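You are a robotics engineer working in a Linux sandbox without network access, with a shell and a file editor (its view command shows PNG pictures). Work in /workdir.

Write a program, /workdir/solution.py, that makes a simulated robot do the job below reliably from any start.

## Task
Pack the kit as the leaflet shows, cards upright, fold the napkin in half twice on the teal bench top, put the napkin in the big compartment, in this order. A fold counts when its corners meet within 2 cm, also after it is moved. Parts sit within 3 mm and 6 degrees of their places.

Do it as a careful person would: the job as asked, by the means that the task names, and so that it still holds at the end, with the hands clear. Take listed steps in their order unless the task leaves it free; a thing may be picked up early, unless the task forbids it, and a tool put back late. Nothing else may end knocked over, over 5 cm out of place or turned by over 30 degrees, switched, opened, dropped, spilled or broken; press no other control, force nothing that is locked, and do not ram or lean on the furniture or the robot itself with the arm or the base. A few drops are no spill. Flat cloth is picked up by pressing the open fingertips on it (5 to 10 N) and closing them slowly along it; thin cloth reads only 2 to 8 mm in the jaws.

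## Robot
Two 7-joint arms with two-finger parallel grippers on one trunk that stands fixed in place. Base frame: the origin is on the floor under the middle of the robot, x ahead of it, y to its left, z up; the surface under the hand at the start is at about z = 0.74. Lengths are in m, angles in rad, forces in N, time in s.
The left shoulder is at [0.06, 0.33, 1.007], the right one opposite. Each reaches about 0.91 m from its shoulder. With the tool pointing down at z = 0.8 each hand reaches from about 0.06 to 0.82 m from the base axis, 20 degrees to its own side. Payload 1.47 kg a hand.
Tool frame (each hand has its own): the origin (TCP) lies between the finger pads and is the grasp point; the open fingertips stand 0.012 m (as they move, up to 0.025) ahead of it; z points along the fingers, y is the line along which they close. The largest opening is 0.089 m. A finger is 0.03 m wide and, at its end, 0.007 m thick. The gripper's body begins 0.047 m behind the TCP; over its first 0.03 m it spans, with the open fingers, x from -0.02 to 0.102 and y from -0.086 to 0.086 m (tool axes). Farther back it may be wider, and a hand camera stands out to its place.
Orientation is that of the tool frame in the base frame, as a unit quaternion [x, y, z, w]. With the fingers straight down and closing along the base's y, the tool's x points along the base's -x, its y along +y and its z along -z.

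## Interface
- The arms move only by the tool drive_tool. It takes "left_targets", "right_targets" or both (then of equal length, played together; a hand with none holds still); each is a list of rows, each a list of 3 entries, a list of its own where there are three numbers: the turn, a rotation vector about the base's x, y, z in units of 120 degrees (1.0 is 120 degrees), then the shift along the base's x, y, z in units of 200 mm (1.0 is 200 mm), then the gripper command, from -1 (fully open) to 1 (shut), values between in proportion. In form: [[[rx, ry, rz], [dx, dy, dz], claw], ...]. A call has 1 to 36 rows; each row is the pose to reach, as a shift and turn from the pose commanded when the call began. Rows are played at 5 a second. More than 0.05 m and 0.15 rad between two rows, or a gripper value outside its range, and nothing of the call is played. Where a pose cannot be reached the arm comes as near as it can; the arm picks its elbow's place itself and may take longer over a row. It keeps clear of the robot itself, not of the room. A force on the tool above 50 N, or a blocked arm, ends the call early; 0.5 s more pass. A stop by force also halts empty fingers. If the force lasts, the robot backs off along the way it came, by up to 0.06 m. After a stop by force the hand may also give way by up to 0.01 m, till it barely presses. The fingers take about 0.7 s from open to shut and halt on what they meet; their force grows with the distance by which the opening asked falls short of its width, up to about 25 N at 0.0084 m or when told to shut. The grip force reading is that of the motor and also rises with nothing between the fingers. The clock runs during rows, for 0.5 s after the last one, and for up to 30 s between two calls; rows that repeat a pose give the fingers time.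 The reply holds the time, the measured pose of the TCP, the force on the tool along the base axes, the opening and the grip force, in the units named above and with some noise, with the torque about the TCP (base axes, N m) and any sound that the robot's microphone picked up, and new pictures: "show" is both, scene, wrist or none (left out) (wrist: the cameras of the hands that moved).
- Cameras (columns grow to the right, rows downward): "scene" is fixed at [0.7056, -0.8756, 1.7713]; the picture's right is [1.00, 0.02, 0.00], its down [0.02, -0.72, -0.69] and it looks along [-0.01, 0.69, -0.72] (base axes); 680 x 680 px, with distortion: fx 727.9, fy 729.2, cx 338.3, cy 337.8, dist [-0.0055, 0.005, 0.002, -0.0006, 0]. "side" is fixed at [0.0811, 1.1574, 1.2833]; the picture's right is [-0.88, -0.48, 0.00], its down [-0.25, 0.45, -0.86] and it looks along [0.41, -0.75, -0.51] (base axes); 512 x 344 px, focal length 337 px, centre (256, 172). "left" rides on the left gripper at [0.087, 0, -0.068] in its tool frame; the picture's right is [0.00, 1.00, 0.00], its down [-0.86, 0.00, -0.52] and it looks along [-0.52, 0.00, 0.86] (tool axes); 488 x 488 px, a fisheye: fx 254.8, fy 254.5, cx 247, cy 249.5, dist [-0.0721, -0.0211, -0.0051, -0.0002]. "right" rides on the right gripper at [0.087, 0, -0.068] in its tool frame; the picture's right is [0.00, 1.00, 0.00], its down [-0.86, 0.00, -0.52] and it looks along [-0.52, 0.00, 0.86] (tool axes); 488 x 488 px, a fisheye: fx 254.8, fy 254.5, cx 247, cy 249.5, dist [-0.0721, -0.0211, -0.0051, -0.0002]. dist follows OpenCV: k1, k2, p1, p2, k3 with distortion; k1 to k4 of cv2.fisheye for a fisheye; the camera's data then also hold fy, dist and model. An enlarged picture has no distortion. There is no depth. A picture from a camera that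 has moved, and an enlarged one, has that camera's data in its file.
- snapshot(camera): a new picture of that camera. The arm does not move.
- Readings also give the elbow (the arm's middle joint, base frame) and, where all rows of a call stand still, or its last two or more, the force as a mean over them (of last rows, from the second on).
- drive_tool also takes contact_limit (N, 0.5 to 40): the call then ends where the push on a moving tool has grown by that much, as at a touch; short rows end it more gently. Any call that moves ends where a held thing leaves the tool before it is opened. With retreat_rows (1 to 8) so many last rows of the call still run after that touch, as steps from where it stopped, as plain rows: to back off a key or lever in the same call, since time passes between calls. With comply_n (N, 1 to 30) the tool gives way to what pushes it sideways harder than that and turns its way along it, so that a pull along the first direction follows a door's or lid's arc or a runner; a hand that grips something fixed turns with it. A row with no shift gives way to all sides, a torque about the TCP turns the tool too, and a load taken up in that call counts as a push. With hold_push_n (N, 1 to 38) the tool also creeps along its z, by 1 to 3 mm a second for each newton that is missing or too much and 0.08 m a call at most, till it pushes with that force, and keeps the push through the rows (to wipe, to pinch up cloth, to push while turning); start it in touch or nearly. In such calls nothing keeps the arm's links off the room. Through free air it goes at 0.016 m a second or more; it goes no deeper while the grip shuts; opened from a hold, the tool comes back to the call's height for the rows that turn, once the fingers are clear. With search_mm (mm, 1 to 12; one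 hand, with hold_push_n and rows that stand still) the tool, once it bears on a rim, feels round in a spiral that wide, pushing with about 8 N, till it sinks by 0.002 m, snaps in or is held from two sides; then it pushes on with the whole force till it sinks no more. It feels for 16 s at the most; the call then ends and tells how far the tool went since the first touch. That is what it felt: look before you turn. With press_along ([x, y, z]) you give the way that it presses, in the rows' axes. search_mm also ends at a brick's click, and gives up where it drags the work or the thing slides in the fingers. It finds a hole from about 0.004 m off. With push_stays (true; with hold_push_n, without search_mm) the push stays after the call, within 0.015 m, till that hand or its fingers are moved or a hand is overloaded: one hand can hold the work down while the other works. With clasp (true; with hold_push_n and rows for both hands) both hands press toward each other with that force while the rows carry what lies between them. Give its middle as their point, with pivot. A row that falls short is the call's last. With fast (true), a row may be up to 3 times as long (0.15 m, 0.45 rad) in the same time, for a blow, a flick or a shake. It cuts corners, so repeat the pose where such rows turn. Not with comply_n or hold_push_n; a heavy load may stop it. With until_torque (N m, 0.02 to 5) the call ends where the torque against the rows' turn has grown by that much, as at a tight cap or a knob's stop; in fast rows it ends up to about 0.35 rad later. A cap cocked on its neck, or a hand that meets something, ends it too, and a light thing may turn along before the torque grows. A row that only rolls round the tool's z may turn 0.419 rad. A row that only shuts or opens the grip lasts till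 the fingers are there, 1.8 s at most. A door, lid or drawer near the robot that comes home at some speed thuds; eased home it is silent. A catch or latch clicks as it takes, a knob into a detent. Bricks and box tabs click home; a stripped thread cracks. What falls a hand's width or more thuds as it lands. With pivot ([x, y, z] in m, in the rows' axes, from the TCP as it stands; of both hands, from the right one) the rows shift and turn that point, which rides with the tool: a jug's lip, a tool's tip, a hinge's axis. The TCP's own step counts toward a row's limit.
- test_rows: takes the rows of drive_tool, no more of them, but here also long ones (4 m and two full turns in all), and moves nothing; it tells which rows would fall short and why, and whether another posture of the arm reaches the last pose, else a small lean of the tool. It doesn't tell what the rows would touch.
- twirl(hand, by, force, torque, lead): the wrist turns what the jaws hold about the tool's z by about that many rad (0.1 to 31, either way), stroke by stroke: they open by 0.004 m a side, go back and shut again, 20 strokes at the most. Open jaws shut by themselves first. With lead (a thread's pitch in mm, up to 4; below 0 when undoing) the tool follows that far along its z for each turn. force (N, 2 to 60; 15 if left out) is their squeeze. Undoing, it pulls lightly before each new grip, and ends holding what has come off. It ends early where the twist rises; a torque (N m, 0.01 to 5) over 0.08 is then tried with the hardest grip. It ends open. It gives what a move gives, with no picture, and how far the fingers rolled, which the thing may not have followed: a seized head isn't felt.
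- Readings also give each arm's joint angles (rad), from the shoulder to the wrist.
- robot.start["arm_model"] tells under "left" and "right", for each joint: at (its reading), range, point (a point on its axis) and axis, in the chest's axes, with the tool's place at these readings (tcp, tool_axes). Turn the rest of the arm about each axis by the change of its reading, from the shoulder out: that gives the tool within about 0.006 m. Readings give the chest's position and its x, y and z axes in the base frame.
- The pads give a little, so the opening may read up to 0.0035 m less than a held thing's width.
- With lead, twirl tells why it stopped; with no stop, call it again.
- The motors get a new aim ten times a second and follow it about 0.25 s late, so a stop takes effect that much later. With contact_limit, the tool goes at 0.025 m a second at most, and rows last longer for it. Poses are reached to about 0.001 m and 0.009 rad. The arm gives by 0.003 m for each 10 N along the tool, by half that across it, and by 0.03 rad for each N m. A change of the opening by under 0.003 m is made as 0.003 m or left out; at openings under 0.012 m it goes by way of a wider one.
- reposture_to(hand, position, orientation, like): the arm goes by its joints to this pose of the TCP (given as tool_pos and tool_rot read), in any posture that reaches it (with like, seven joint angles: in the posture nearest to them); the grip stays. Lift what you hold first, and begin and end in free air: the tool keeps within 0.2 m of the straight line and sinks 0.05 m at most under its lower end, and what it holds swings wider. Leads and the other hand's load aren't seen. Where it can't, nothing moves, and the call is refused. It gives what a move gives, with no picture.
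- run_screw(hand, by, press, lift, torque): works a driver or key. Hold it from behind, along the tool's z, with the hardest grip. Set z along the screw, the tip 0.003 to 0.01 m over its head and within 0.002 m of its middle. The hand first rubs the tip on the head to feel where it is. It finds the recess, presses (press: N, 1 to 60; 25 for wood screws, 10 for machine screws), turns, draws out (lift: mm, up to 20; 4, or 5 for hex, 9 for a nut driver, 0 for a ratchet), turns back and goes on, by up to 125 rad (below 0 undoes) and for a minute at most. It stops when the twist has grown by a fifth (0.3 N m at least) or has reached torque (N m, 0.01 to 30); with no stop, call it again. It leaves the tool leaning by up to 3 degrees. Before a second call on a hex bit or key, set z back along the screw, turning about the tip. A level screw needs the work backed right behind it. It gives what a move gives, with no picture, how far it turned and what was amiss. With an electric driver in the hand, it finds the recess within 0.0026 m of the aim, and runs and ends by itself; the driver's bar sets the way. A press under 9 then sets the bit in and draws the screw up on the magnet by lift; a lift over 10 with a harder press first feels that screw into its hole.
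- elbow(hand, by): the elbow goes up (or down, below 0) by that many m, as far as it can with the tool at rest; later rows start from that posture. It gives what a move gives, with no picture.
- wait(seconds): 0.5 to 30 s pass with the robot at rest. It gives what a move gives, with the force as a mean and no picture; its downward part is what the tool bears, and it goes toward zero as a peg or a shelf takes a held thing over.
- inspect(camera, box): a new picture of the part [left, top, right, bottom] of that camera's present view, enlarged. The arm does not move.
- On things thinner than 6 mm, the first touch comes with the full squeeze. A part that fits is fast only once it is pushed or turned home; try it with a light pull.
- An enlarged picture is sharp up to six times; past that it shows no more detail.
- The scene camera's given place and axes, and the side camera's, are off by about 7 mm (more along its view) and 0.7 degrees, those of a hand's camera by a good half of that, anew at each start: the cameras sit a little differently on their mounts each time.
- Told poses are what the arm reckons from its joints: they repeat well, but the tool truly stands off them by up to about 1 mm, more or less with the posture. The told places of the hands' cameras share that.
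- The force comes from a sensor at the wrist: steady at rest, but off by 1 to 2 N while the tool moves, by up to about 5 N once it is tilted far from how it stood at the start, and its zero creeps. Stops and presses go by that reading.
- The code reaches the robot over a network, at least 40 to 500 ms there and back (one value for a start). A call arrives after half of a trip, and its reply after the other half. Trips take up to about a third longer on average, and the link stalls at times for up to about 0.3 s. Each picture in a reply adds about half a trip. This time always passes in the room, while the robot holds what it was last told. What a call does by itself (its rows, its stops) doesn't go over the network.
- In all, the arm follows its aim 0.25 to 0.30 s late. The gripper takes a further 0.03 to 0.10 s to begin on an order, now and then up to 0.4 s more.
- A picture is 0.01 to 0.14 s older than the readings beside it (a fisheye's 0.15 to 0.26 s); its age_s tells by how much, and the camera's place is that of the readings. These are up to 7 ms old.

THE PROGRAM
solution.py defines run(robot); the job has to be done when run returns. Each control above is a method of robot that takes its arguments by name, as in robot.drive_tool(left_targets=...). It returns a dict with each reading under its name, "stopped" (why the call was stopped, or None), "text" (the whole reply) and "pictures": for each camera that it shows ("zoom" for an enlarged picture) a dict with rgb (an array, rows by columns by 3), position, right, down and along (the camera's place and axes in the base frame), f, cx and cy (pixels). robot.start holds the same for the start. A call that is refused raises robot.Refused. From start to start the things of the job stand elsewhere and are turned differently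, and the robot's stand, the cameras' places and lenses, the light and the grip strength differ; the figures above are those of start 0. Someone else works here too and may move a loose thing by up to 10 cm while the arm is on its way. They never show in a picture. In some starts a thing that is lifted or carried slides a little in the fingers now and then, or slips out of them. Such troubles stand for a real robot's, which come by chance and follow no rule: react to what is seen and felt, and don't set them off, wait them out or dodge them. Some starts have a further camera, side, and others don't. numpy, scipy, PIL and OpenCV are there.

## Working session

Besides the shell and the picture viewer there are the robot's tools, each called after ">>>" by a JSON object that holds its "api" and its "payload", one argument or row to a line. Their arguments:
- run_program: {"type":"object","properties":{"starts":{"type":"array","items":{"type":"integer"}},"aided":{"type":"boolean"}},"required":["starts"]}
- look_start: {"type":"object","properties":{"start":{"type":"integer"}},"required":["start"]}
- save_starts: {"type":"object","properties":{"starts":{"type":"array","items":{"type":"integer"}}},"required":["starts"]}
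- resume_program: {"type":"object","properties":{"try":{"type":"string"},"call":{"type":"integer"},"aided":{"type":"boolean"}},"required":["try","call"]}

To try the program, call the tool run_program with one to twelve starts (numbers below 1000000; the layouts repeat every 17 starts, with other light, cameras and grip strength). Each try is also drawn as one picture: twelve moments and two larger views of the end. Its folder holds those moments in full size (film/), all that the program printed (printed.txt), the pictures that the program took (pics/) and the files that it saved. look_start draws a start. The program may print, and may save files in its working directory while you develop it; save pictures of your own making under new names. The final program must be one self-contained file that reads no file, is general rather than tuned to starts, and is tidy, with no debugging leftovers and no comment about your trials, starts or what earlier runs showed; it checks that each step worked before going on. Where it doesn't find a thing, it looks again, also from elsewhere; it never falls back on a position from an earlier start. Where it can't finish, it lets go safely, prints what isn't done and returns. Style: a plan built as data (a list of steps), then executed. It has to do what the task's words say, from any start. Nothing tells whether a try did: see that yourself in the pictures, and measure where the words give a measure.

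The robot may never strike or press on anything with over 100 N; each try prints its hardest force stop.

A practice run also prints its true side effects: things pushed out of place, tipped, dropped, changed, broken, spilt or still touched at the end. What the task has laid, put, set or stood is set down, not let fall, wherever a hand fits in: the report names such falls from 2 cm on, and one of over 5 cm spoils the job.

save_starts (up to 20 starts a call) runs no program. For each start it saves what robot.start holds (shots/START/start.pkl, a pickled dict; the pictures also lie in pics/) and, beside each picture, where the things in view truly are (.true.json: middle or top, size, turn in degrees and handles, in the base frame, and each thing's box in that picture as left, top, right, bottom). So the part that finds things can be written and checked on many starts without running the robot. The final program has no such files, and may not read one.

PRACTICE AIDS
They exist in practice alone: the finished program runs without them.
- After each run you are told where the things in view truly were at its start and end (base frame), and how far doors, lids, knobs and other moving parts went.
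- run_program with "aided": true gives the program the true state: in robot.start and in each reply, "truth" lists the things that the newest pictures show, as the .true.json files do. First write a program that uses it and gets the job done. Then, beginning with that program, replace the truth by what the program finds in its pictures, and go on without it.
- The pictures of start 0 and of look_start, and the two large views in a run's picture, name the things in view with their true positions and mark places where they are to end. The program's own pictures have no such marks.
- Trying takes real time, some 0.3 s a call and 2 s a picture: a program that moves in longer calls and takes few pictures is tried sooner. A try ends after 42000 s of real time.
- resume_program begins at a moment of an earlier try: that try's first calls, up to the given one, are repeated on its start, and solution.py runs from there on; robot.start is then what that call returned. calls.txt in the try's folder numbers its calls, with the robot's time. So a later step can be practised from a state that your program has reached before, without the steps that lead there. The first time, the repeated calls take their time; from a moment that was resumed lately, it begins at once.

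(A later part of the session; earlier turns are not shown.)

```bash
cd /workdir && cat dev/p4_parts.py
```

```text
# ---------------------------------------------------------------- the parts

class Part:
    """A part of the kit. Its frame starts under its foot, and seat is that frame's place in the box.

    Each of its aspects is a way to rest: its pose over the ground, and the patches (height, colour, size)
    that it then shows from above. Its skin has rows of a point, its normal and the number of its colour.
    The fingers reach down to one of the heights in depths, each with its cost. It sinks by socket into its
    seat, the last of that by drop on its own where the fingers cannot follow. Once it has fallen, absent lists
    the places where a close look did not find it.
    """

    def __init__(self, name, seat, socket, depths, patches, drop=0.0):
        self.name, self.seat, self.socket, self.depths, self.drop = name, seat, socket, depths, drop
        self.aspects = [(Pose(self.rest * UP), patches)]
        self.pose, self.packed, self.absent = None, False, []

    def middle(self, pose=None):
        return (pose or self.pose)(self.height / 2 * UP)

    def grips(self):
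        """The ways to hold it from its top: (the tool's pose in its frame, the width held, how awkward that is)."""
        for depth, shallow in self.depths.items():
            for yaw, width, awkward in self.holds(depth):
                for tilt in rad(np.arange(0 if self.pose.stands else -55, 56, 5)):
                    corner = tool(0 * UP, 0, abs(tilt))([-0.015, 0, 0.023])
                    pose = upright(depth * UP, yaw) @ tool([-np.sign(tilt) * max(corner[0], 0), 0, -corner[2]], 0, tilt)
                    yield pose, width, awkward + shallow + ((abs(tilt) - rad(22)) / rad(20)) ** 2


class Round(Part):
    """A container, given in mm by its profile (r, z), its label's edges and its stripes (upper end, colour)."""

    rest, turns, sole = 0.0, rad(np.arange(0, 360, 10)), np.zeros((1, 3))

    def __init__(self, name, hole, profile, bands, stripes, depths, patches, drop=0.0):
        super().__init__(name, Pose([*HOLES[hole][:2], FLOOR]), TRAY - FLOOR, depths, patches, drop)
        self.r, self.z = np.array(profile, float).T * MM
        self.bands, self.height, self.girth = np.array(bands) * MM, self.z[-1], 2 * self.r.max()
        levels = np.union1d(self.z, np.arange(0.01, self.height, 0.01))
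        self.cloud = np.vstack([ring(z * UP, self.radius(z), count=16)[:, :3] for z in levels])
        ends, self.colours = np.array([end for end, _ in stripes]) * MM, [colour for _, colour in stripes]
        self.fallen = Pose([0, -self.height / 2, self.girth / 2], turn([-np.pi / 2, 0, 0]))
        self.aspects.append((self.fallen, list(map(self.stripe, [0, *ends], ends, self.colours))))
        levels = np.linspace(0.003, self.height - 0.003, 9)
        rings = [*zip(levels, self.radius(levels), -np.gradient(self.radius(levels), levels)),
                 (0, 0.7 * self.r[0], -99), (self.height, 0.7 * self.r[-1], 99)]
        self.skin = np.array([[*(z * UP + r * out), *unit(out + rise * UP), np.searchsorted(ends[:-1], z)]
                              for z, r, rise in rings for out in map(heading, rad(np.arange(0, 360, 36)) + 60 * z)])

    def radius(self, z):
        return np.interp(z, self.z, self.r, -1, -1)

    def stripe(self, low, high, colour):
        return 0.024, colour, [2 * self.radius((low + high) / 2), high - low], (low + high - self.height) / 2

    def holds(self, depth):
        return [(0.0, 2 * self.radius(np.linspace(depth, self.height, 40)).max(), 0)]

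    def far_grips(self):
        """The ways to catch it as it stands with just the upper corners of the fingertips, which reach farthest."""
        height = max(self.depths) + 0.015
        for tilt in rad([50, 55, 60]):
            for beyond, shallow in ((0.009, 0), (0.004, 3)):
                pose = tool([beyond, 0, height], 0, tilt) @ Pose([-0.015, 0, -0.022])
                yield pose, self.holds(height - 0.007)[0][1], shallow

    def low_grips(self, anywhere):
        """The ways to hold it as it lies: by its belly at any slant that clears the palm, or at or by its ends."""
        belly = self.z[self.r == self.r.max()].max()
        depths = [(max(belly - 0.028, 0.007), 0)] + [(0.0, 3), (belly - 0.014, 3)] * anywhere
        for beyond, shallow in ((0.011, 0), (0.005, 3)):
            for yaw in [0, np.pi] * anywhere:
                pose = Pose([beyond - 0.022, 0, self.height / 2], np.roll(np.eye(3), 1, 0))
                yield pose @ upright(0 * UP, yaw), self.height, 4 + shallow
            for tilt in rad(np.outer([-1, 1], np.arange(30, 141, 5)).ravel()):
                pad = tool(0 * UP, 0, tilt)(corners([-0.015, 0, -0.01], [0.015, 0, 0.022]))
                x = np.sign(tilt) * (beyond - (np.sign(tilt) * pad[:, 0]).max())
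                for depth, aside in depths:
                    pose = tool([x, 0, depth - pad[:, 2].min()], 0, tilt)
                    if pose.inv()(self.cloud)[:, 2].min() > -0.042:
                        yield pose, self.girth, shallow + aside

    def outline(self, eye, sunk=0.0):
        """The rings and flank lines that stand out from this place."""
        levels = np.concatenate([self.z, self.bands])
        slopes = np.diff(self.r) / np.diff(self.z)
        below, above = (np.array([1e3, *slopes, -1e3])[np.searchsorted(self.z, levels + step)]
                        for step in (-1e-6, 1e-6))
        rows = []
        for k, z in enumerate(levels):
            circle = ring(z * UP, self.radius(z), count=40)
            sight = eye.p - circle[:, :3]
            low, high = ((sight * circle[:, 6:9]).sum(1) > slope * sight[:, 2] for slope in (below[k], above[k]))
            rows.append(circle[low | high if k >= len(self.z) else (low != high) & (below[k] > above[k])])
        for k, slope in enumerate(slopes):
            share = (self.r[k] + slope * (eye.p[2] - self.z[k])) / (norm(eye.p[:2]) + 1e-9)
            for side in (-1, 1) if abs(share) < 0.9 else ():
                out = heading(bearing(eye.p) + side * np.arccos(share))
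                rows.append(edge(*[self.r[j] * out + self.z[j] * UP for j in (k, k + 1)], out, step=0.0025))
        rows = np.vstack(rows)
        rays = rows[:, None, :3] + unit(eye.p - rows[:, None, :3]) * np.arange(0.002, 0.11, 0.003)[:, None]
        return rows[(norm(rays[..., :2], axis=-1) > self.radius(rays[..., 2]) - 0.0003).all(1) & (rows[:, 2] >= sunk)]


class Flat(Part):
    """A card or board that stands in a rack, with its x along its length."""

    rest, turns = 0.004, (0.0, np.pi)

    def __init__(self, name, place, size, mouth, colour, depths, patches):
        super().__init__(name, upright(place, np.pi / 2), mouth - place[2], depths, patches)
        self.length, self.thickness, self.height = np.array(size) * MM
        self.girth, self.colours = self.height, [colour]
        self.on_end = Pose([self.height / 2, 0, self.length / 2], turn([0, -np.pi / 2, 0]))
        self.sole = np.array([[-0.5, 0, 0], [0.5, 0, 0]]) * self.length
        self.cloud = np.array([[x, y * self.thickness / 2, z] for y in (-1, 1)
                               for x in np.linspace(-0.5, 0.5, size[0] // 6) * self.length
                               for z in np.linspace(0, self.height, 5)])
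        self.rack = self.cloud[::5] * [1 + 0.014 / self.length, 0.032 / self.thickness, 0] + (RACK - self.rest) * UP
        shares = np.linspace(-0.44, 0.44, 6)
        self.skin = np.array([[*((np.add(share, 0.5 * UP)) * size * MM), *np.trunc(2 * np.array(share)), 0]
                              for side in (-0.5, 0.5) for one in shares
                              for share in [(side, 0, one), (one, 0, side)] + [(one, side, other) for other in shares]])

    def holds(self, _):
        by_faces = [(yaw, self.thickness, 0) for yaw in (0, np.pi)]
        return by_faces + [(yaw, self.length, 1) for yaw in (-np.pi / 2, np.pi / 2) if self.length < 0.07]

    def low_grips(self):
        """The ways to hold it by two edges as it lies, with the fingertips about level with its lower face."""
        spans = (0, self.height, self.length), (np.pi / 2, self.length, self.height)
        for (yaw, width, other), face, end in product([span for span in spans if span[1] < 0.07], (-1, 1), (0, np.pi)):
            lying = Pose(self.height / 2 * UP, turn([face * np.pi / 2, 0, 0])) @ upright(0 * UP, yaw + end)
            for share, tilt in product((0, -0.17, 0.17, -0.3, 0.3), rad([15, 22, 30, -15, -22, -30])):
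                for beyond, shallow in ((0.003, 0), (-0.0003, 2), (-0.002, 5)):
                    pose = lying @ tips_at([share * other, 0, -self.thickness / 2 - beyond], 0, tilt, width)
                    yield pose, width, 10 * abs(share) + (tilt / rad(12)) ** 2 + shallow

    def right_way_up(self, views, pose):
        """The pose turned in its plane so that a card's foot is its blank edge, and a board's the lower or farther."""
        def busy(pose):
            return sample(tones(view)[..., 2], view.project(pose(margin))).std(1).mean()

        view = max(views, key=lambda view: abs(unit(view.eye.p - pose.p) @ pose.R[:, 1]))
        margin = np.array([[[x * self.length, 0, z] for x in np.linspace(-0.3, 0.3, 60)] for z in (0.008, 0.01, 0.012)])
        middle, steps = Pose(self.height / 2 * UP), 4 if self.length < 0.07 else 2
        return min((pose @ middle.nudged([0, 0, 0, 0, 2 * np.pi * k / steps, 0]) @ middle.inv() for k in range(steps)),
                   key=busy if self.length < 0.1 else lambda pose: pose.R[:, 2] @ [0.3, 0, -1])

    def outline(self, eye, sunk=0.0):
        """The edges between the faces that are seen from this place and those that are not."""
        half = np.array([self.length, self.thickness, self.height - sunk]) / 2
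        middle, rows = (sunk + half[2]) * UP, []
        for axes in (np.roll(np.eye(3), k, 0) for k in range(3)):
            for one, other in (axes[1:] * [[a], [b]] for a in (-1, 1) for b in (-1, 1)):
                centre = middle + half * (one + other)
                if ((eye.p - centre) @ one > 0) != ((eye.p - centre) @ other > 0):
                    reach = half * axes[0] - 0.0005 * axes[0]
                    rows.append(edge(centre - reach, centre + reach, unit(one + other),
                                     step=np.clip(norm(reach) / 15, 0.0003, 0.004)))
        return np.vstack(rows)


def kit():
    """The parts in the leaflet's order."""
    def jar(name, hole, cap, spice):
        return Round(name, hole, [(15, 0), (15, 48), (13, 53), (14.4, 54.5), (14.4, 65), (13.6, 66)], [29, 39.6],
                     [(29, spice), (40, LABEL), (54, spice), (66, cap)], {0.033: 0, 0.042: 1}, [(0.065, cap, [0.029])])

    return [
        Flat('divider', (GUIDE_LINE, 0, FLOOR), (218, 6, 46), RIM, FOREST, {0.02: 0},
             [(height, FOREST, [0.218, 0.008]) for height in (0.03, 0.046)]),
        Round('garlic bulb', 0, [(15, 0), (18, 5.5), (19.3, 9), (19.5, 19.5), (17, 27.5), (10, 36), (4, 42), (3, 52)],
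              [], [(52, IVORY)], {0.011: 0, 0.016: 4}, [(0.022, IVORY, [0.037])], drop=0.0105),
        Round('salt pot', 1, [(20, 0), (20, 56.5), (19, 58)], [25, 41.8, 50],
              [(25, BLUE), (42, LABEL), (50, BLUE), (58, PAPER)], {0.026: 0, 0.034: 1}, [(0.057, WHITE, [0.04])]),
        Round('vinegar bottle', 2, [(18, 0), (18, 66), (14, 77), (8.2, 85), (7.7, 96), (9, 97), (9, 107)], [29, 55],
              [(29, MALT), (55, LABEL), (96, MALT), (107, GOLD)], {0.088: 0},
              [(0.105, GOLD, [0.018]), (0.072, AMBER, [0.034])]),
        Round('tamper', 3, [(16.5, 0), (16.5, 31.5), (9, 42), (8.4, 69), (11, 83), (6, 90)], [],
              [(90, WOOD)], {0.062: 0}, [(0.084, WOOD, [0.021]), (0.025, WOOD, [0.033])]),
        jar('dill jar', 4, GREEN, DILL),
        jar('mustard jar', 5, YELLOW, MUSTARD),
        jar('chilli jar', 6, RED, CHILLI),
        jar('peppercorn jar', 7, BLACK, PEPPER),
        Flat('gift card', (SLOT_LINE, SLOTS[0][0], 0.004), (90, 3, 58), RACK, PAPER, {0.035: 0},
             [(height, PAPER, [0.09, 0.006]) for height in (0.03, 0.055)]),
        Flat('price ticket', (SLOT_LINE, SLOTS[1][0], 0.004), (48, 4, 50), RACK, SLATE, {0.0345: 0},
             [(0.015, WALNUT, [0.06, 0.032]), (0.048, BLACK, [0.048, 0.006])])]


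# ---------------------------------------------------------------- finding the parts

def hidden_from(view, place, others):
    """The pixels where the hand or a part that is nearer than this place may be in the way."""
    nearer = [other for other in others if norm(other.pose.p - view.eye.p) < norm(place - view.eye.p)]
    return cover(view, [other.pose(other.cloud) for other in nearer], gripper_mask(view))


def locate(part, views, pose, reaches, others=(), sunk=None, lean=0.0):
    """Lays the part's outline onto the pictures; gives its pose and the share that was met."""
    sunk = sunk or (RACK - part.rest if part.rest and pose.stands else 0.0)
    terms = [(view, hidden_from(view, pose.p, others), lambda eye: part.outline(eye, sunk),
              lambda x, view=view: pose.nudged(x).inv() @ view.eye) for view in views]
    spread = [0.01, 0.01, 0, lean, 0] if pose.stands else [0.005, 0.005, 0.005, 0.12, 0.12]
    x, met, count = fit(terms, np.array([*spread, 0.1 * bool(part.rest)]) + 1e-6, reaches)
    return pose.nudged(x), met * (count > 12)


def locate_near(part, views, pose, reaches, others=(), lean=0.0):
    """The same, tried again from starts that are turned and shifted, and end for end if a container lies."""
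    results = []
    for start in [pose] if pose.stands or part.rest else [pose, pose.nudged([0, 0, part.height, 0, np.pi, 0])]:
        best = locate(part, views, start, reaches, others, lean=lean)
        for axis, step in ([(5, 0.1)] * bool(part.rest) + [(1, 0.004)] if pose.stands else [(2, 0.003)]) + [(0, 0.005)]:
            middle = best[0]
            for k in (-1, 1, -2, 2, -3, 3):
                if best[1] < (0.8 if pose.stands and not part.rest else 0.98):
                    found = locate(part, views, middle.nudged(k * step * np.eye(6)[axis]), reaches, others, lean=lean)
                    best = found if found[1] > best[1] + 0.02 else best
        results.append(best)
    return max(results, key=lambda found: found[1])


def colouring(part, views, poses, others=(), sunk=0.0):
    """From 0 to 1 for each pose, how well the pictures show the part's colours there, and other ones round it."""
    skin, sums = part.skin[part.skin[:, 2] >= sunk], 0
    points, normals = np.array([(pose(skin[:, :3]), skin[:, 3:6] @ pose.R.T) for pose in poses]).swapaxes(0, 1)
    colours = np.array(part.colours)[skin[:, 6].astype(int)]
    for view in views:
        hidden, facing = hidden_from(view, poses[0].p, others), (unit(view.eye.p - points) * normals).sum(-1)
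        on, off = view.project([points, points + 0.005 * normals])
        own, beyond, within = sample(tones(view), np.array([on, off, 1.8 * on - 0.8 * off]))
        seen, free = (view.inside(pixels) & (sample(hidden, pixels) == 0) for pixels in (on, off))
        alike = 0.7 * np.exp(-(((beyond - within) / [0.08, 0.08, 0.3]) ** 2).sum(-1)) + 0.3 * likeness(beyond, colours)
        front, rim = np.maximum(facing - 0.2, 0), free & (abs(facing) < 0.35)
        sums += np.sum([front * seen * likeness(own, colours), front * (3 * seen + 1) / 4, rim * (1 - alike), rim], -1)
    return sums[0] / (sums[1] + 1) * sums[2] / (sums[3] + 1)


def grope(part, views, middle, others, seed=0):
    """The pose about this middle, in whatever attitude, at which the part's colours are met best."""
    random = np.random.default_rng(seed)
    middles, turns = random.normal(middle, 0.01, (400, 3)), Rotation.from_quat(random.normal(size=(400, 4)))
    for scale in np.geomspace(1, 0.15, 9):
        poses = [Pose(p - part.height / 2 * R[:, 2], R) for p, R in zip(middles, turns.as_matrix())]
        buried = np.maximum(0, [BENCH - pose(part.cloud)[:, 2].min() for pose in poses])
        best = np.tile(np.argsort(20 * buried - colouring(part, views, poses, others))[:12], 10)
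        steps = random.normal(0, scale, (120, 6)) * (np.arange(120) >= 12)[:, None]
        middles, turns = middles[best] + 0.005 * steps[:, :3], Rotation.from_rotvec(0.25 * steps[:, 3:]) * turns[best]
    return poses[best[0]]


def levelled(part, pose, room, within=0.08):
    """The pose made upright, or a card's flat, if it is within that angle; and set on the ground if it nearly is."""
    middle = part.middle(pose)
    axis = pose.R[:, 2] if pose.stands or not part.rest else pose.R[:, 1] * np.sign(pose.R[2, 1])
    if pose.stands or axis[2] > np.cos(within):
        pose = Pose(middle, turn(np.cross(axis, UP))) @ (pose + -middle)
    above = pose(part.cloud)[:, 2].min() - room.ground(middle) - part.rest * pose.stands
    return pose + -above * UP * (-0.005 < above < 0.002)


def rate(part, views, pose, others, sunk=None):
    """Fits the part from a rough pose; gives how well its outline and colours are met, from 0 to 2, and its pose."""
    pose, met = locate(part, views, pose, (0.003, 0.002, 0.001) if sunk else (0.005, 0.003, 0.002), others, sunk)
    return met + colouring(part, views, [pose], others, sunk or RACK * bool(part.rest and pose.stands))[0], pose


def make_out(part, views, others, room):
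    """The score and pose of a fallen part in close views; in doubt it lies flat, or as it was thought to."""
    starts = [locate_near(part, views, part.pose, (0.004, 0.003, 0.002), others)[0]]
    starts += [grope(part, views, part.middle(), others, seed) for seed in range(4)]
    starts += [levelled(part, start, room, 0.5) for start in starts if part.rest]
    scores, poses = zip(*[rate(part, views, start, others) for start in starts])
    best = np.argmax(scores + 0.1 * np.eye(len(scores))[0] + [0.15 * (abs(pose.R[2, 1]) > 0.995) for pose in poses])
    pose, _ = locate(part, views, poses[best], (0.002, 0.001, 0.0007), others)
    return scores[best], levelled(part, part.right_way_up(views, pose) if part.rest else pose, room)


def spot_parts(parts, views, room, lost):
    """Finds the unpacked parts by colour and outline, and gives those not found.

    Once a part has been lost, the others may have been knocked over, and it may itself rest in any attitude.
    """
    def nearest(place):
        return sorted(views, key=lambda view: norm(view.eye.p - place))[:4]

    chart = Chart(views, (0.2, room.box.p[1] - 0.56), (1.02, room.box.p[1] + 0.15))
    missing, packed = ([part for part in parts if part.packed == state] for state in (False, True))
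    ground, starts = room.ground(chart.grid), [(part, part.pose) for part in missing if part.pose]
    for part in missing:
        starts += [(part, spot.at_height(room.ground(spot.p)) @ rest)
                   for rest, patches in part.aspects[:2 if lost else 1]
                   for spot, colour in chart.guesses(patches, 3, ground < BENCH + 0.01) if colour > 0.1]
    for height, brighter in ((0.008, 0), (0.03, 0), (0.025, 0.45)) if lost else ():
        patch = height, np.add(lost.colours[0], [[0, 0], [0, 0], [brighter, 0]]), [lost.girth]
        starts += [(lost, grope(lost, nearest(spot.p), spot.p + height * UP, packed))
                   for spot, colour in chart.guesses([patch], 7) if colour > 0.05]
    guesses, taken = [(*rate(part, nearest(pose.p), pose, packed), part) for part, pose in starts], list(packed)
    for score, pose, part in sorted(guesses, key=lambda guess: -guess[0]):
        ruled_out = part.absent + [other.middle() for other in taken]
        if part in missing and score > 0.7 and all(norm(part.middle(pose) - place) > 0.025 for place in ruled_out):
            part.pose = levelled(part, locate_near(part, nearest(pose.p), pose, (0.004, 0.003, 0.002), packed)[0], room)
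            missing.remove(part)
            taken.append(part)
    spot_parts.guesses = guesses  # dev
    return missing
```

```bash
cd /workdir && cat dev/p6_pack.py | head -260
```

```text
# ---------------------------------------------------------------- packing

# Where the camera stands to look over the parts: x, y from the box, yaw and tilt in degrees.
SURVEYS = (((0.36, -0.27, 0, 10), (0.52, -0.36, 0, 17), (0.64, -0.2, 0, 23), (0.79, -0.3, 0, 31)),
           ((0.72, -0.42, -20, 25), (0.84, -0.1, 20, 35), (0.55, 0.0, 20, 15), (0.33, -0.42, -30, 8)))


class Hold:
    """A part in the fingers, with its pose in the tool frame.

    Later changes are measured against how it looked when it was gripped, so that errors of its model drop out.
    A card between the pads shows only its edge, so it is felt rather than looked at.
    """

    def __init__(self, hand, part, place):
        self.hand, self.part, self.width, self.pose = hand, part, hand.width, hand.pose.inv() @ place
        self.edge_on, self.clear = self.width < 0.01, 1.0
        if part.rest:
            across, middle = self.pose.R[:, abs(self.pose.R[1]).argmax()], part.middle(self.pose)
            square = turn(np.cross(across, [0, np.sign(across[1]), 0]))
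            self.pose = Pose(middle * [1, 0, 1], square) @ (self.pose + -middle)
        if (place.stands or part.rest) and not self.edge_on:
            view = self.look()
            if place.stands:
                place, _ = locate(part, [view], place, (0.002, 0.001, 0.0007), lean=0.01 * bool(part.rest))
                self.pose = view.tcp.inv() @ place
            self.seen, self.clear = self.match(view, self.pose, (0.001, 0.0005, 0.003), (0.001, 0.0007))

    @property
    def place(self):
        return self.hand.pose @ self.pose

    def keep(self, stopped):
        """Passes on why a move stopped, unless the part is gone."""
        if 'left the tool' in (stopped or '') or self.hand.width < 0.5 * self.width:
            raise Slipped(f'the {self.part.name} slipped out of the fingers')
        return stopped

    def move(self, *places, **options):
        return self.keep(self.hand.move(*[place @ self.pose.inv() for place in places], **options))

    def sink(self, level, limit):
        """Lowers the part's foot toward a height till it meets so much force; gives the height it is at."""
        self.move(self.place.at_height(level), pace=0.006, contact_limit=limit)
        return self.place.p[2]

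    def look(self):
        points = self.pose(self.part.cloud)
        return self.hand.look(self.hand.pose(points[points[:, 0] > -0.06]), pad=10)

    def match(self, view, start, freedom, reaches):
        """Fits the outline, free by so much to sink, to shift level and to turn between the pads."""
        def moved(x):
            return Pose(x[0] * down + x[1] * np.cross([0, 1, 0], down) + [0, x[2], 0], turn([x[3], x[4], x[5]])) @ start

        def outline(eye):
            rows = self.part.outline(eye)
            return rows[rows[:, 2] > RACK] if self.part.rest else rows

        down, eye = -view.tcp.R[2], view.tcp.inv() @ view.eye
        spread = [*freedom[:2], 0.0005, 0.001, freedom[2], 0.001]
        x, met, count = fit([(view, gripper_mask(view), outline, lambda x: moved(x).inv() @ eye)], spread, reaches)
        return moved(x), met * (count > 12)

    def check(self):
        """Looks whether the part has slid or turned in the fingers; tells if it was made out."""
        view = self.look()
        down = -view.tcp.R[2]
        tries = [self.match(view, self.seen + drop * down, (0.01, 0.0001, 0.001), (0.002, 0.001, 0.0007))
                 for drop in (0, 0.004, 0.008, 0.013, 0.018)]
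        seen, met = max(tries, key=lambda found: found[1])
        sunk = met  # dev
        if met < self.clear - 0.12:
            starts = [Pose(drop * down, turn([0, pitch, 0])) @ self.seen
                      for drop in (0, 0.006, 0.012, 0.018) for pitch in (0, -0.08, 0.08, -0.16, 0.16)]
            tries = [self.match(view, start, (0.01, 0.01, 0.2), (0.004, 0.002, 0.001, 0.0007)) for start in starts]
            turned = max(tries, key=lambda found: found[1])
            seen, met = turned if turned[1] > met + 0.14 else (seen, met)
        say(' held', (seen.p - self.seen.p) @ view.tcp.R.T * 1000, turn_of(seen.R @ self.seen.R.T) * 1000, self.clear, sunk, met)
        made_out = met > min(0.6, 0.75 * self.clear)
        if made_out:
            self.pose, self.seen = seen @ self.seen.inv() @ self.pose, seen
        return made_out


class Packer:
    """Keeps track of the box and the parts, and sets the parts into their seats."""

    def __init__(self, rig):
        self.rig, self.box, self.racks = rig, None, {}
        self.parts = {part.name: part for part in kit()}

    def others(self, part=None):
        return [other for other in self.parts.values() if other is not part and other.pose]

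    def room(self, part):
        clouds = [other.pose(other.cloud) for other in self.others(part)]
        clouds += [pose(self.parts[name].rack) for name, pose in self.racks.items()]
        return Room(self.box, np.vstack([self.box(BOX_CLOUD), *clouds]))

    def place_box(self, box):
        self.box = box
        for part in self.parts.values():
            if part.packed:
                part.pose = box @ part.seat

    def spot_box(self, hand):
        """Takes the box's pose from a wide picture, if that shows it."""
        box = find_box(hand.look(), self.box, [part.seat(part.cloud) for part in self.parts.values() if part.packed])
        say(' spot', find_box.met, box and self.box and (self.box.inv() @ box).p * 1000)
        self.place_box(box or self.box)
        return box

    def seek_box(self, hand):
        spots = [(0.58, 0.1 * hand.side), (0.6, -0.1 * hand.side), (0.45, 0), (0.7, 0.2 * hand.side)]
        for x, y in [self.box.p[:2], *spots] if self.box else spots:
            hand.go(viewpoint([x, y, BENCH], -0.3 * hand.side, rad(20), 0.45), hold=2)
            if self.spot_box(hand):
                return
        raise Trouble('the box is not to be seen')

    def calibrate(self, name):
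        """Works out how the hand's camera really sits, from views of the box and of the fingers."""
        hand = getattr(self.rig, name)
        self.rig.other(hand).park()
        for _ in range(3):
            self.seek_box(hand)
            views, azimuth = [], hand.arm.azimuth(self.box.p)
            for yaw, tilt, distance, x in ((0, 31, 0.36, -0.04), (-45, 15, 0.3, -0.05), (45, 15, 0.3, -0.05),
                                           (0, 45, 0.3, 0.08), (0, 20, 0.22, -0.02)):
                hand.move(viewpoint(self.box([x, 0, 0.02]), azimuth + rad(yaw), rad(tilt), distance), hold=2)
                views.append(hand.look(self.box(BOX_CLOUD)))
            hand.grip(0.06)
            fingers = hand.look(hand.pose(corners([-0.015, -0.04, -0.01], [0.015, 0.04, 0.025])))
            hand.grip(OPEN)
            fix, box, met = solve_mount(views, fingers, self.box)
            say(name, 'cal', fix * 1000, met)
            if met > 0.5:
                hand.fix = fix
                return self.place_box(box)
        raise Trouble(f'the {name} camera cannot be calibrated')

    def survey(self, lost=None):
        """Looks over the bench till every unpacked part is found, or from all places for one that has been lost."""
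        hand, views = self.rig.right, []
        parts = list(self.parts.values())
        self.rig.left.park()
        for spots in [sum(SURVEYS, ())] if lost else SURVEYS:
            for x, y, yaw, tilt in spots:
                hand.go(hand.arm.eased(overhead([x, self.box.p[1] + y, BENCH], rad(yaw), 0.33, rad(tilt))))
                hand.grip(OPEN)
                views.append(hand.look())
            missing = [part for part in spot_parts(parts, views, self.room(None), lost) if lost in (None, part)]
            say('survey', [part.name for part in missing], [part.name for part in parts if part.pose and not part.pose.stands])
            if not missing:
                self.racks = self.racks or {part.name: part.pose for part in parts if part.rest}
                return
        raise Trouble('not found: ' + ', '.join(part.name for part in missing))

    def lookouts(self, hand, part, take):
        """The poses from which the hand looks at the part; the last one is over the grip, if that is known."""
        arm, poses = hand.arm, []
        if not (take and part.pose.stands):
            poses = [viewpoint(part.middle(), arm.azimuth(part.pose.p) + swing, rad(5), 0.28)
                     for swing in ((-0.8, 0.8) if take else (-0.8, 0, 0.8))]
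        elif take.width < 0.01:
            aside = part.pose.R[:, 1] * np.sign(part.pose.R[:, 1] @ (arm.shoulder - part.pose.p))
            poses = [(take.tool + 0.12 * aside).at_height(CRUISE)]
        return list(map(arm.eased, poses)) + ([arm.eased(take.tool + 0.06 * take.back, 0.005)] if take else [])

    def approach(self, part, take=None):
        """Takes a hand over the part and looks at it closely; tells if it is where it was expected."""
        hand, expected, others, views = take.hand if take else self.rig.right, part.pose, self.others(part), []
        self.rig.other(hand).park()
        hand.grip(take.opening + 0.03 if take else OPEN)
        for station in self.lookouts(hand, part, take):
            dev_stopped = hand.go(station, hold=3)
            views.append(hand.look(expected(part.cloud), pad=14 if expected.stands else 30))
        if expected.stands:
            reaches = (0.004, 0.003, 0.002, 0.001, 0.0007)
            pose, met = locate_near(part, views, expected, reaches, others, 0.01 * bool(part.rest))
            score = (met > 0.5) * rate(part, views, pose, others)[0]
        else:
            score, pose = make_out(part, views, others, self.room(part))
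        say(' pre', dev_stopped, (expected.inv() @ pose).p * 1000, np.degrees(expected.gap(pose)[1]), score)
        if score < 0.8:
            part.absent += [] if expected.stands else [part.middle()]
            self.survey(part)
            return False
        part.pose = pose
        probe(self, part, None, None)
        if part.rest and pose.stands:
            self.racks[part.name] = pose
        return expected.gap(pose)[0] < 0.005 and expected.gap(pose)[1] < 0.1

    def take(self, part, take, place):
        """Grips the part, which has been found at this place; gives the hold, or None.

        For a card that lies, the fingertips go down till they touch what it lies on.
        """
        hand, grip = take.hand, place @ take.pose.inv() @ take.tool
        further = 0.003 * (bool(part.rest) and take.width > 0.01 and not place.stands)
        hand.grip(take.opening)
        stopped = hand.move(grip + 0.03 * take.back, grip + -further * take.back, pace=0.02, contact_limit=4)
        if not stopped or hand.pose.gap(grip)[0] < 0.002 + further:
            dev_gap = hand.pose.p - grip.p  # dev
            hand.grip(0)
            if abs(hand.width - take.width) < 0.003:
                hold = Hold(hand, part, place)
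                say(' grip', hand.width - take.width, ((hand.pose @ hold.pose).p - place.p) * 1000, hold.clear, dev_gap[2] * 1000)
                if hold.clear > 0.4:
                    return hold
        say(' NO GRIP', stopped, hand.width)
        hand.grip(take.opening)
        hand.rise()
        return None

    def carry(self, hold, goal):
        """Takes the part over its goal, just high enough to pass over what stands in between."""
        hand, start, points = hold.hand, hold.place, self.room(hold.part).points
        way = (goal.p - start.p)[:2]
        shares = np.clip((points[:, :2] - start.p[:2]) @ way / (way @ way + 1e-9), 0, 1)
        radius = norm(hold.part.cloud[:, :2], axis=1).max()
        aside = norm(points[:, :2] - start.p[:2] - shares[:, None] * way, axis=1) - radius
        foot = max(BENCH + 0.06, points[aside < 0.03, 2].max(initial=0) + 0.02,
                   points[aside < 0.15, 2].max(initial=0) - 0.025)
        hold.move(start.at_height(max(start.p[2], min(foot, start.p[2] + 0.02))), pace=0.012)
        height = foot + hand.pose.p[2] - hold.place.p[2]
        if not start.stands:
            height = max(CRUISE, foot + norm(hold.pose(hold.part.cloud), axis=1).max())
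        stations = hand.route(goal @ hold.pose.inv(), height)
        hold.keep(hand.travel(stations, 0.035))
        hold.keep(hand.move(stations[-1], hold=1))

    def sight_box(self, hold, seat):
        """Takes the box's pose anew as this hand sees it over the seat, and follows the box if it has been moved."""
        for _ in range(3):
            view = hold.hand.look(self.box(seat(corners([-0.1, -0.1, 0.016], [0.1, 0.1, 0.016]))))
            lumps = [other.pose(other.cloud) for other in self.others(hold.part)] + [hold.place(hold.part.cloud)]
            hidden = cv2.dilate(cover(view, lumps, gripper_mask(view)), np.ones((5, 5)))
            x, met, count = fit([(view, hidden, box_outline, lambda x: self.box.nudged(x).inv() @ view.eye)],
                                [0.003, 0.003, 0.001, 0.0005, 0.0005, 0.02], (0.005, 0.003, 0.002, 0.001, 0.0007))
            say(' box', x * 1000, met, count)
            if met > 0.5 and count > 12:
                self.place_box(self.box.nudged(flat(x[[0, 1, 5]])))
                return
            hold.keep(hold.hand.move(hold.hand.arm.eased(hold.hand.pose + 0.15 * UP), hold=2))
            self.spot_box(hold.hand)
            self.carry(hold, self.box @ seat)
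        raise Trouble('the box is not to be made out')

    def tamp(self, hold, seat):
        """Presses a card's edge on the box's near wall, to level it in the fingers and tell how low it hangs."""
        wall = self.box @ Pose([-0.1617, seat.p[1], RIM], seat.R)
        self.carry(hold, wall)
        dev_level = hold.sink(wall.p[2] - 0.004, 12)
        say(' tamp', (dev_level - wall.p[2]) * 1000)
        hold.pose = hold.hand.pose.inv() @ hold.place.at_height(wall.p[2])
```

```bash
cd /workdir && cat dev/p6_pack.py | tail -n +261
```

```text
        self.carry(hold, self.box @ seat)

    def lower(self, hold, goal, mouth):
        """Lowers the part into a seat so deep, circling under a light push if it meets the edge; tells if it is in."""
        hand, part, floor = hold.hand, hold.part, goal.p[2]
        target = floor - 0.004 * (not part.drop)
        for k in range(4):
            stopped = hold.move(goal + (mouth + 0.012 - 0.0015 * k) * UP, pace=0.015, hold=1, contact_limit=4)
            if stopped or abs(hold.place(part.sole) - goal(part.sole))[:, :2].max() < 0.0005:
                break
        heights = [hold.sink(target, 2) - floor]
        for radius in (0.0012, 0.0012, 0.0018, 0.0024):
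            if heights[-1] > 0.55 * mouth:
                middle = (goal @ hold.pose.inv()).at_height(hand.pose.p[2])
                circle = [middle + radius * heading(goal.yaw + k * np.pi / 4) for k in range(2, 11)]
                hold.keep(hand.play(circle + [middle], hold_push_n=2 if mouth > 0.02 else 3, press_along=[0, 0, -1]))
                heights.append(hold.place.p[2] - floor)
        if 0.001 < heights[-1] < mouth - 0.002:
            heights.append(hold.sink(target, 7) - floor)
        say(' lower', k, np.array(heights) * 1000, (goal.inv() @ hold.place).p[:2] * 1000)
        if heights[-1] < 0.0045 or heights[0] - heights[-1] > max(mouth - 0.003, 0.008):
            by_edges = part.rest and goal.stands and not hold.edge_on
            if not by_edges or hold.check() and norm((hold.place.p - goal.p)[:2]) < 0.004:
                return True
        hold.move(hold.place.at_height(floor + mouth + 0.025), pace=0.01)
        return False

    def insert(self, hold, seat):
        """Tries to seat the part, unless it is a container that is held uncertainly; tells if it went in."""
        self.carry(hold, self.box @ seat)
        for attempt in range(5 if hold.part.rest else 2):
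            if hold.edge_on and attempt:
                self.tamp(hold, seat)
            if not (hold.edge_on or hold.check() or hold.part.rest):
                break
            self.sight_box(hold, seat)
            probe(self, hold.part, hold.hand, hold.pose)
            if self.lower(hold, self.box @ seat, hold.part.socket - hold.part.drop):
                return True
        if hold.part.rest:
            raise Trouble(f'the {hold.part.name} does not go into its seat')
        return False

    def shelve(self, hold, place):
        """Stands a card in a rack."""
        self.carry(hold, place)
        for aside in (0, 0.003, -0.003, 0.006, -0.006):
            if not hold.edge_on:
                hold.check()
            probe(self, hold.part, hold.hand, hold.pose)
            if self.lower(hold, place + aside * place.R[:, 1], RACK - hold.part.rest):
                return
        raise Trouble(f'the {hold.part.name} does not go into the rack')

    def set_down(self, hold, place):
        self.carry(hold, place)
        hold.move(place + 0.03 * UP, pace=0.025)
        hold.sink(place.p[2] - 0.008, 3)

    def shove(self, part):
        """Slides a part that cannot be gripped where it is to a freer place, under two pressing fingertips."""
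        press, shift = choose_slide(self.rig.hands, part, self.room(part))
        hand = press.hand
        say(' shove', shift * 1000, describe(press))
        self.rig.other(hand).park()
        hand.grip(press.width)
        hand.go(press.tool + 0.03 * UP)
        if hand.move(press.tool + -0.015 * UP, pace=0.005, contact_limit=2):
            path = between(hand.pose, [hand.pose + shift], 0.005)
            dev_stopped = hand.play([hand.pose] * 4 + path, hold_push_n=4, press_along=[0, 0, -1])
            say('  shoved', dev_stopped, (hand.pose.p - press.tool.p) * 1000)
            part.pose += shift
        hand.rise()
        self.approach(part)

    def straighten(self, hand, part, top):
        """Nudges a card that leans in its slot upright, between fingers that do not quite grip it."""
        hand.grip(0.016)
        hand.move(top + -0.012 * UP, pace=0.01, hold=1)
        self.rig.grip([hand], part.thickness + 0.0025, rows=4)
        hand.grip(0.016)

    def feel_seated(self, hand, part):
        """Tells by a touch on its top whether a card stands in its seat."""
        top = part.pose(part.height * UP)
        yaw = hand.arm.azimuth(top) + wrap(part.pose.yaw - hand.arm.azimuth(top), np.pi)
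        tap = hand.arm.eased(tips_at(top, yaw, 0.0, 0))
        hand.grip(0)
        hand.move(tap + 0.025 * UP)
        probe(self, part, None, None)
        touched = hand.move(tap + -0.007 * UP, pace=0.006, contact_limit=5)
        excess = hand.pose(corners([-0.015, 0, fingertip(0)], [0.015, 0, fingertip(0)]))[:, 2].min() - top[2]
        hand.move(tap + 0.008 * UP)
        if touched and part.socket < 0.02:
            self.straighten(hand, part, tap)
        hand.move(hand.pose + 0.04 * UP, pace=0.02)
        say(' tap', bool(touched), excess * 1000)
        probe(self, part, None, None)
        return bool(touched) and abs(excess - 0.001) < 0.004

    def see_seated(self, hand, part):
        """Tells whether a container stands in its seat; in doubt from three sides, and unless it rather leans there."""
        others, views = self.others(part), []
        for swing in (None, -0.6, 0.6):
            if swing:
                yaw = hand.arm.azimuth(part.pose.p) + swing
                hand.go(hand.arm.eased(viewpoint(part.pose(part.height * UP), yaw, rad(20), 0.22)), hold=3)
                hand.grip(OPEN)
            views.append(hand.look(part.pose(part.cloud), pad=10))
            score, seen = rate(part, views, part.pose, others, part.socket)
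            say(' sits', (part.pose.inv() @ seen).p * 1000, score)
            score *= seen.gap(part.pose)[0] < 0.004
            if score > 1.2:
                return True
        rival, _ = rate(part, views, grope(part, views, part.middle(), others), others)
        say(' rival', rival)
        return score > max(0.75, rival - 0.3)

    def card_ways(self, part):
        """The moves for a card. A fallen one may first be stood in the divider's rack, if need be on end."""
        yield 0, part.grips(), part.seat, 0
        if not part.pose.stands:
            yield 0, part.low_grips(), part.seat, 0
            rack = self.racks['divider']
            detour = 100 if norm(part.middle() - rack.p) < 0.09 else 10
            rack = self.box.inv() @ upright(rack.p, wrap(rack.yaw, np.pi))
            for x, (extra, stand) in product((0.07, 0, -0.07), [(detour, Pose()), (detour + 8, part.on_end)]):
                if part.length < 0.1 or not stand.stands:
                    yield extra - 40 * x, [*part.grips(), *part.low_grips()], rack @ (stand + [x, 0, 0]), 0

    def container_ways(self, part):
        """The moves for a container.

        One that cannot go straight to its seat is stood in the big compartment, or nearer if it is all but
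        out of reach; if it lies awkwardly for standing up, it is first laid across the compartment.
        """
        detour = 100 if norm(part.middle() - self.box(BAY)) < 0.06 else 10
        if part.pose.stands:
            nearer = self.box.inv() @ (part.pose + -0.04 * heading(self.rig.right.arm.azimuth(part.pose.p)))
            yield 0, part.grips(), part.seat + part.drop * UP, 0
            yield 2 * detour, part.grips(), Pose(BAY), 0
            yield 30, part.far_grips(), nearer, 0
        else:
            yield 2, part.grips(), Pose(BAY), 0
            goals = [(0, Pose(BAY))] + [(detour, upright(BAY, yaw) @ part.fallen) for yaw in (0, np.pi)]
            for skew, (extra, goal) in product(rad([0, 20, -20, 38, -38]), goals):
                yield extra + 15 * abs(skew), part.low_grips(not skew), goal, skew

    def plan(self, part):
        """The part's next goal in the box's frame, with the stances to take it and to set it there; or None.

        It is the cheapest of the moves on offer, each given as (extra cost, grips, goal, skew of the fingers).
        """
        best, least = None, np.inf
        for extra, grips, goal, skew in self.card_ways(part) if part.rest else self.container_ways(part):
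            if extra < least:
                take, put, cost = choose(self.rig.hands, part, grips, self.box @ goal, self.room(part), skew)
                if cost + extra < least:
                    best, least = (goal, take, put), cost + extra
        say(part.name, least, *([describe(best[1]), '|', describe(best[2]), best[0].p[0]] if best else []))
        return best

    def advance(self, part, goal, take, put):
        """Takes the part to its goal, or back if it does not go into its seat; tells if it was left in its seat."""
        hand, expected = take.hand, part.pose
        if not self.approach(part, take):
            return False
        place = part.pose @ expected.inv() @ take.pose
        hold, seated = self.take(part, take, place), False
        if not hold:
            self.survey(part)
            return False
        if goal.gap(part.seat)[0] > 0.02:
            (self.shelve if part.rest else self.set_down)(hold, put.pose)
            part.pose = put.pose
        elif self.insert(hold, self.box.inv() @ put.pose):
            seated = True
        else:
            self.set_down(hold, place)
        hand.grip(put.opening if seated else take.width + 0.008)
        hand.rise()
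        return seated

    def confirm(self, hand, part):
        """Counts the part as packed if it stands in its seat under the hand, and else looks for it."""
        part.pose = seat = self.box @ part.seat
        test = self.feel_seated if part.rest else self.see_seated
        part.packed = norm((hand.pose.p - seat.p)[:2]) < 0.08 and test(hand, part)
        if not part.packed:
            part.absent = []
            self.survey(part)
            part.packed = not part.rest and norm(part.pose(part.height * UP) - seat(part.height * UP)) < 0.004

    def attempt(self, part, goal, take, put):
        try:
            if not self.advance(part, goal, take, put):
                return
        except Slipped as slipped:
            print(f'Looking again: {slipped}.')
            take.hand.rise()
        self.confirm(take.hand, part)

    def pack(self, name):
        part = self.parts[name]
        for _ in range(16):
            move = self.plan(part)
            if move:
                self.attempt(part, *move)
            elif self.approach(part):
                self.shove(part)
            if part.packed:
                return
        raise Trouble(f'the {name} cannot be packed')
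```

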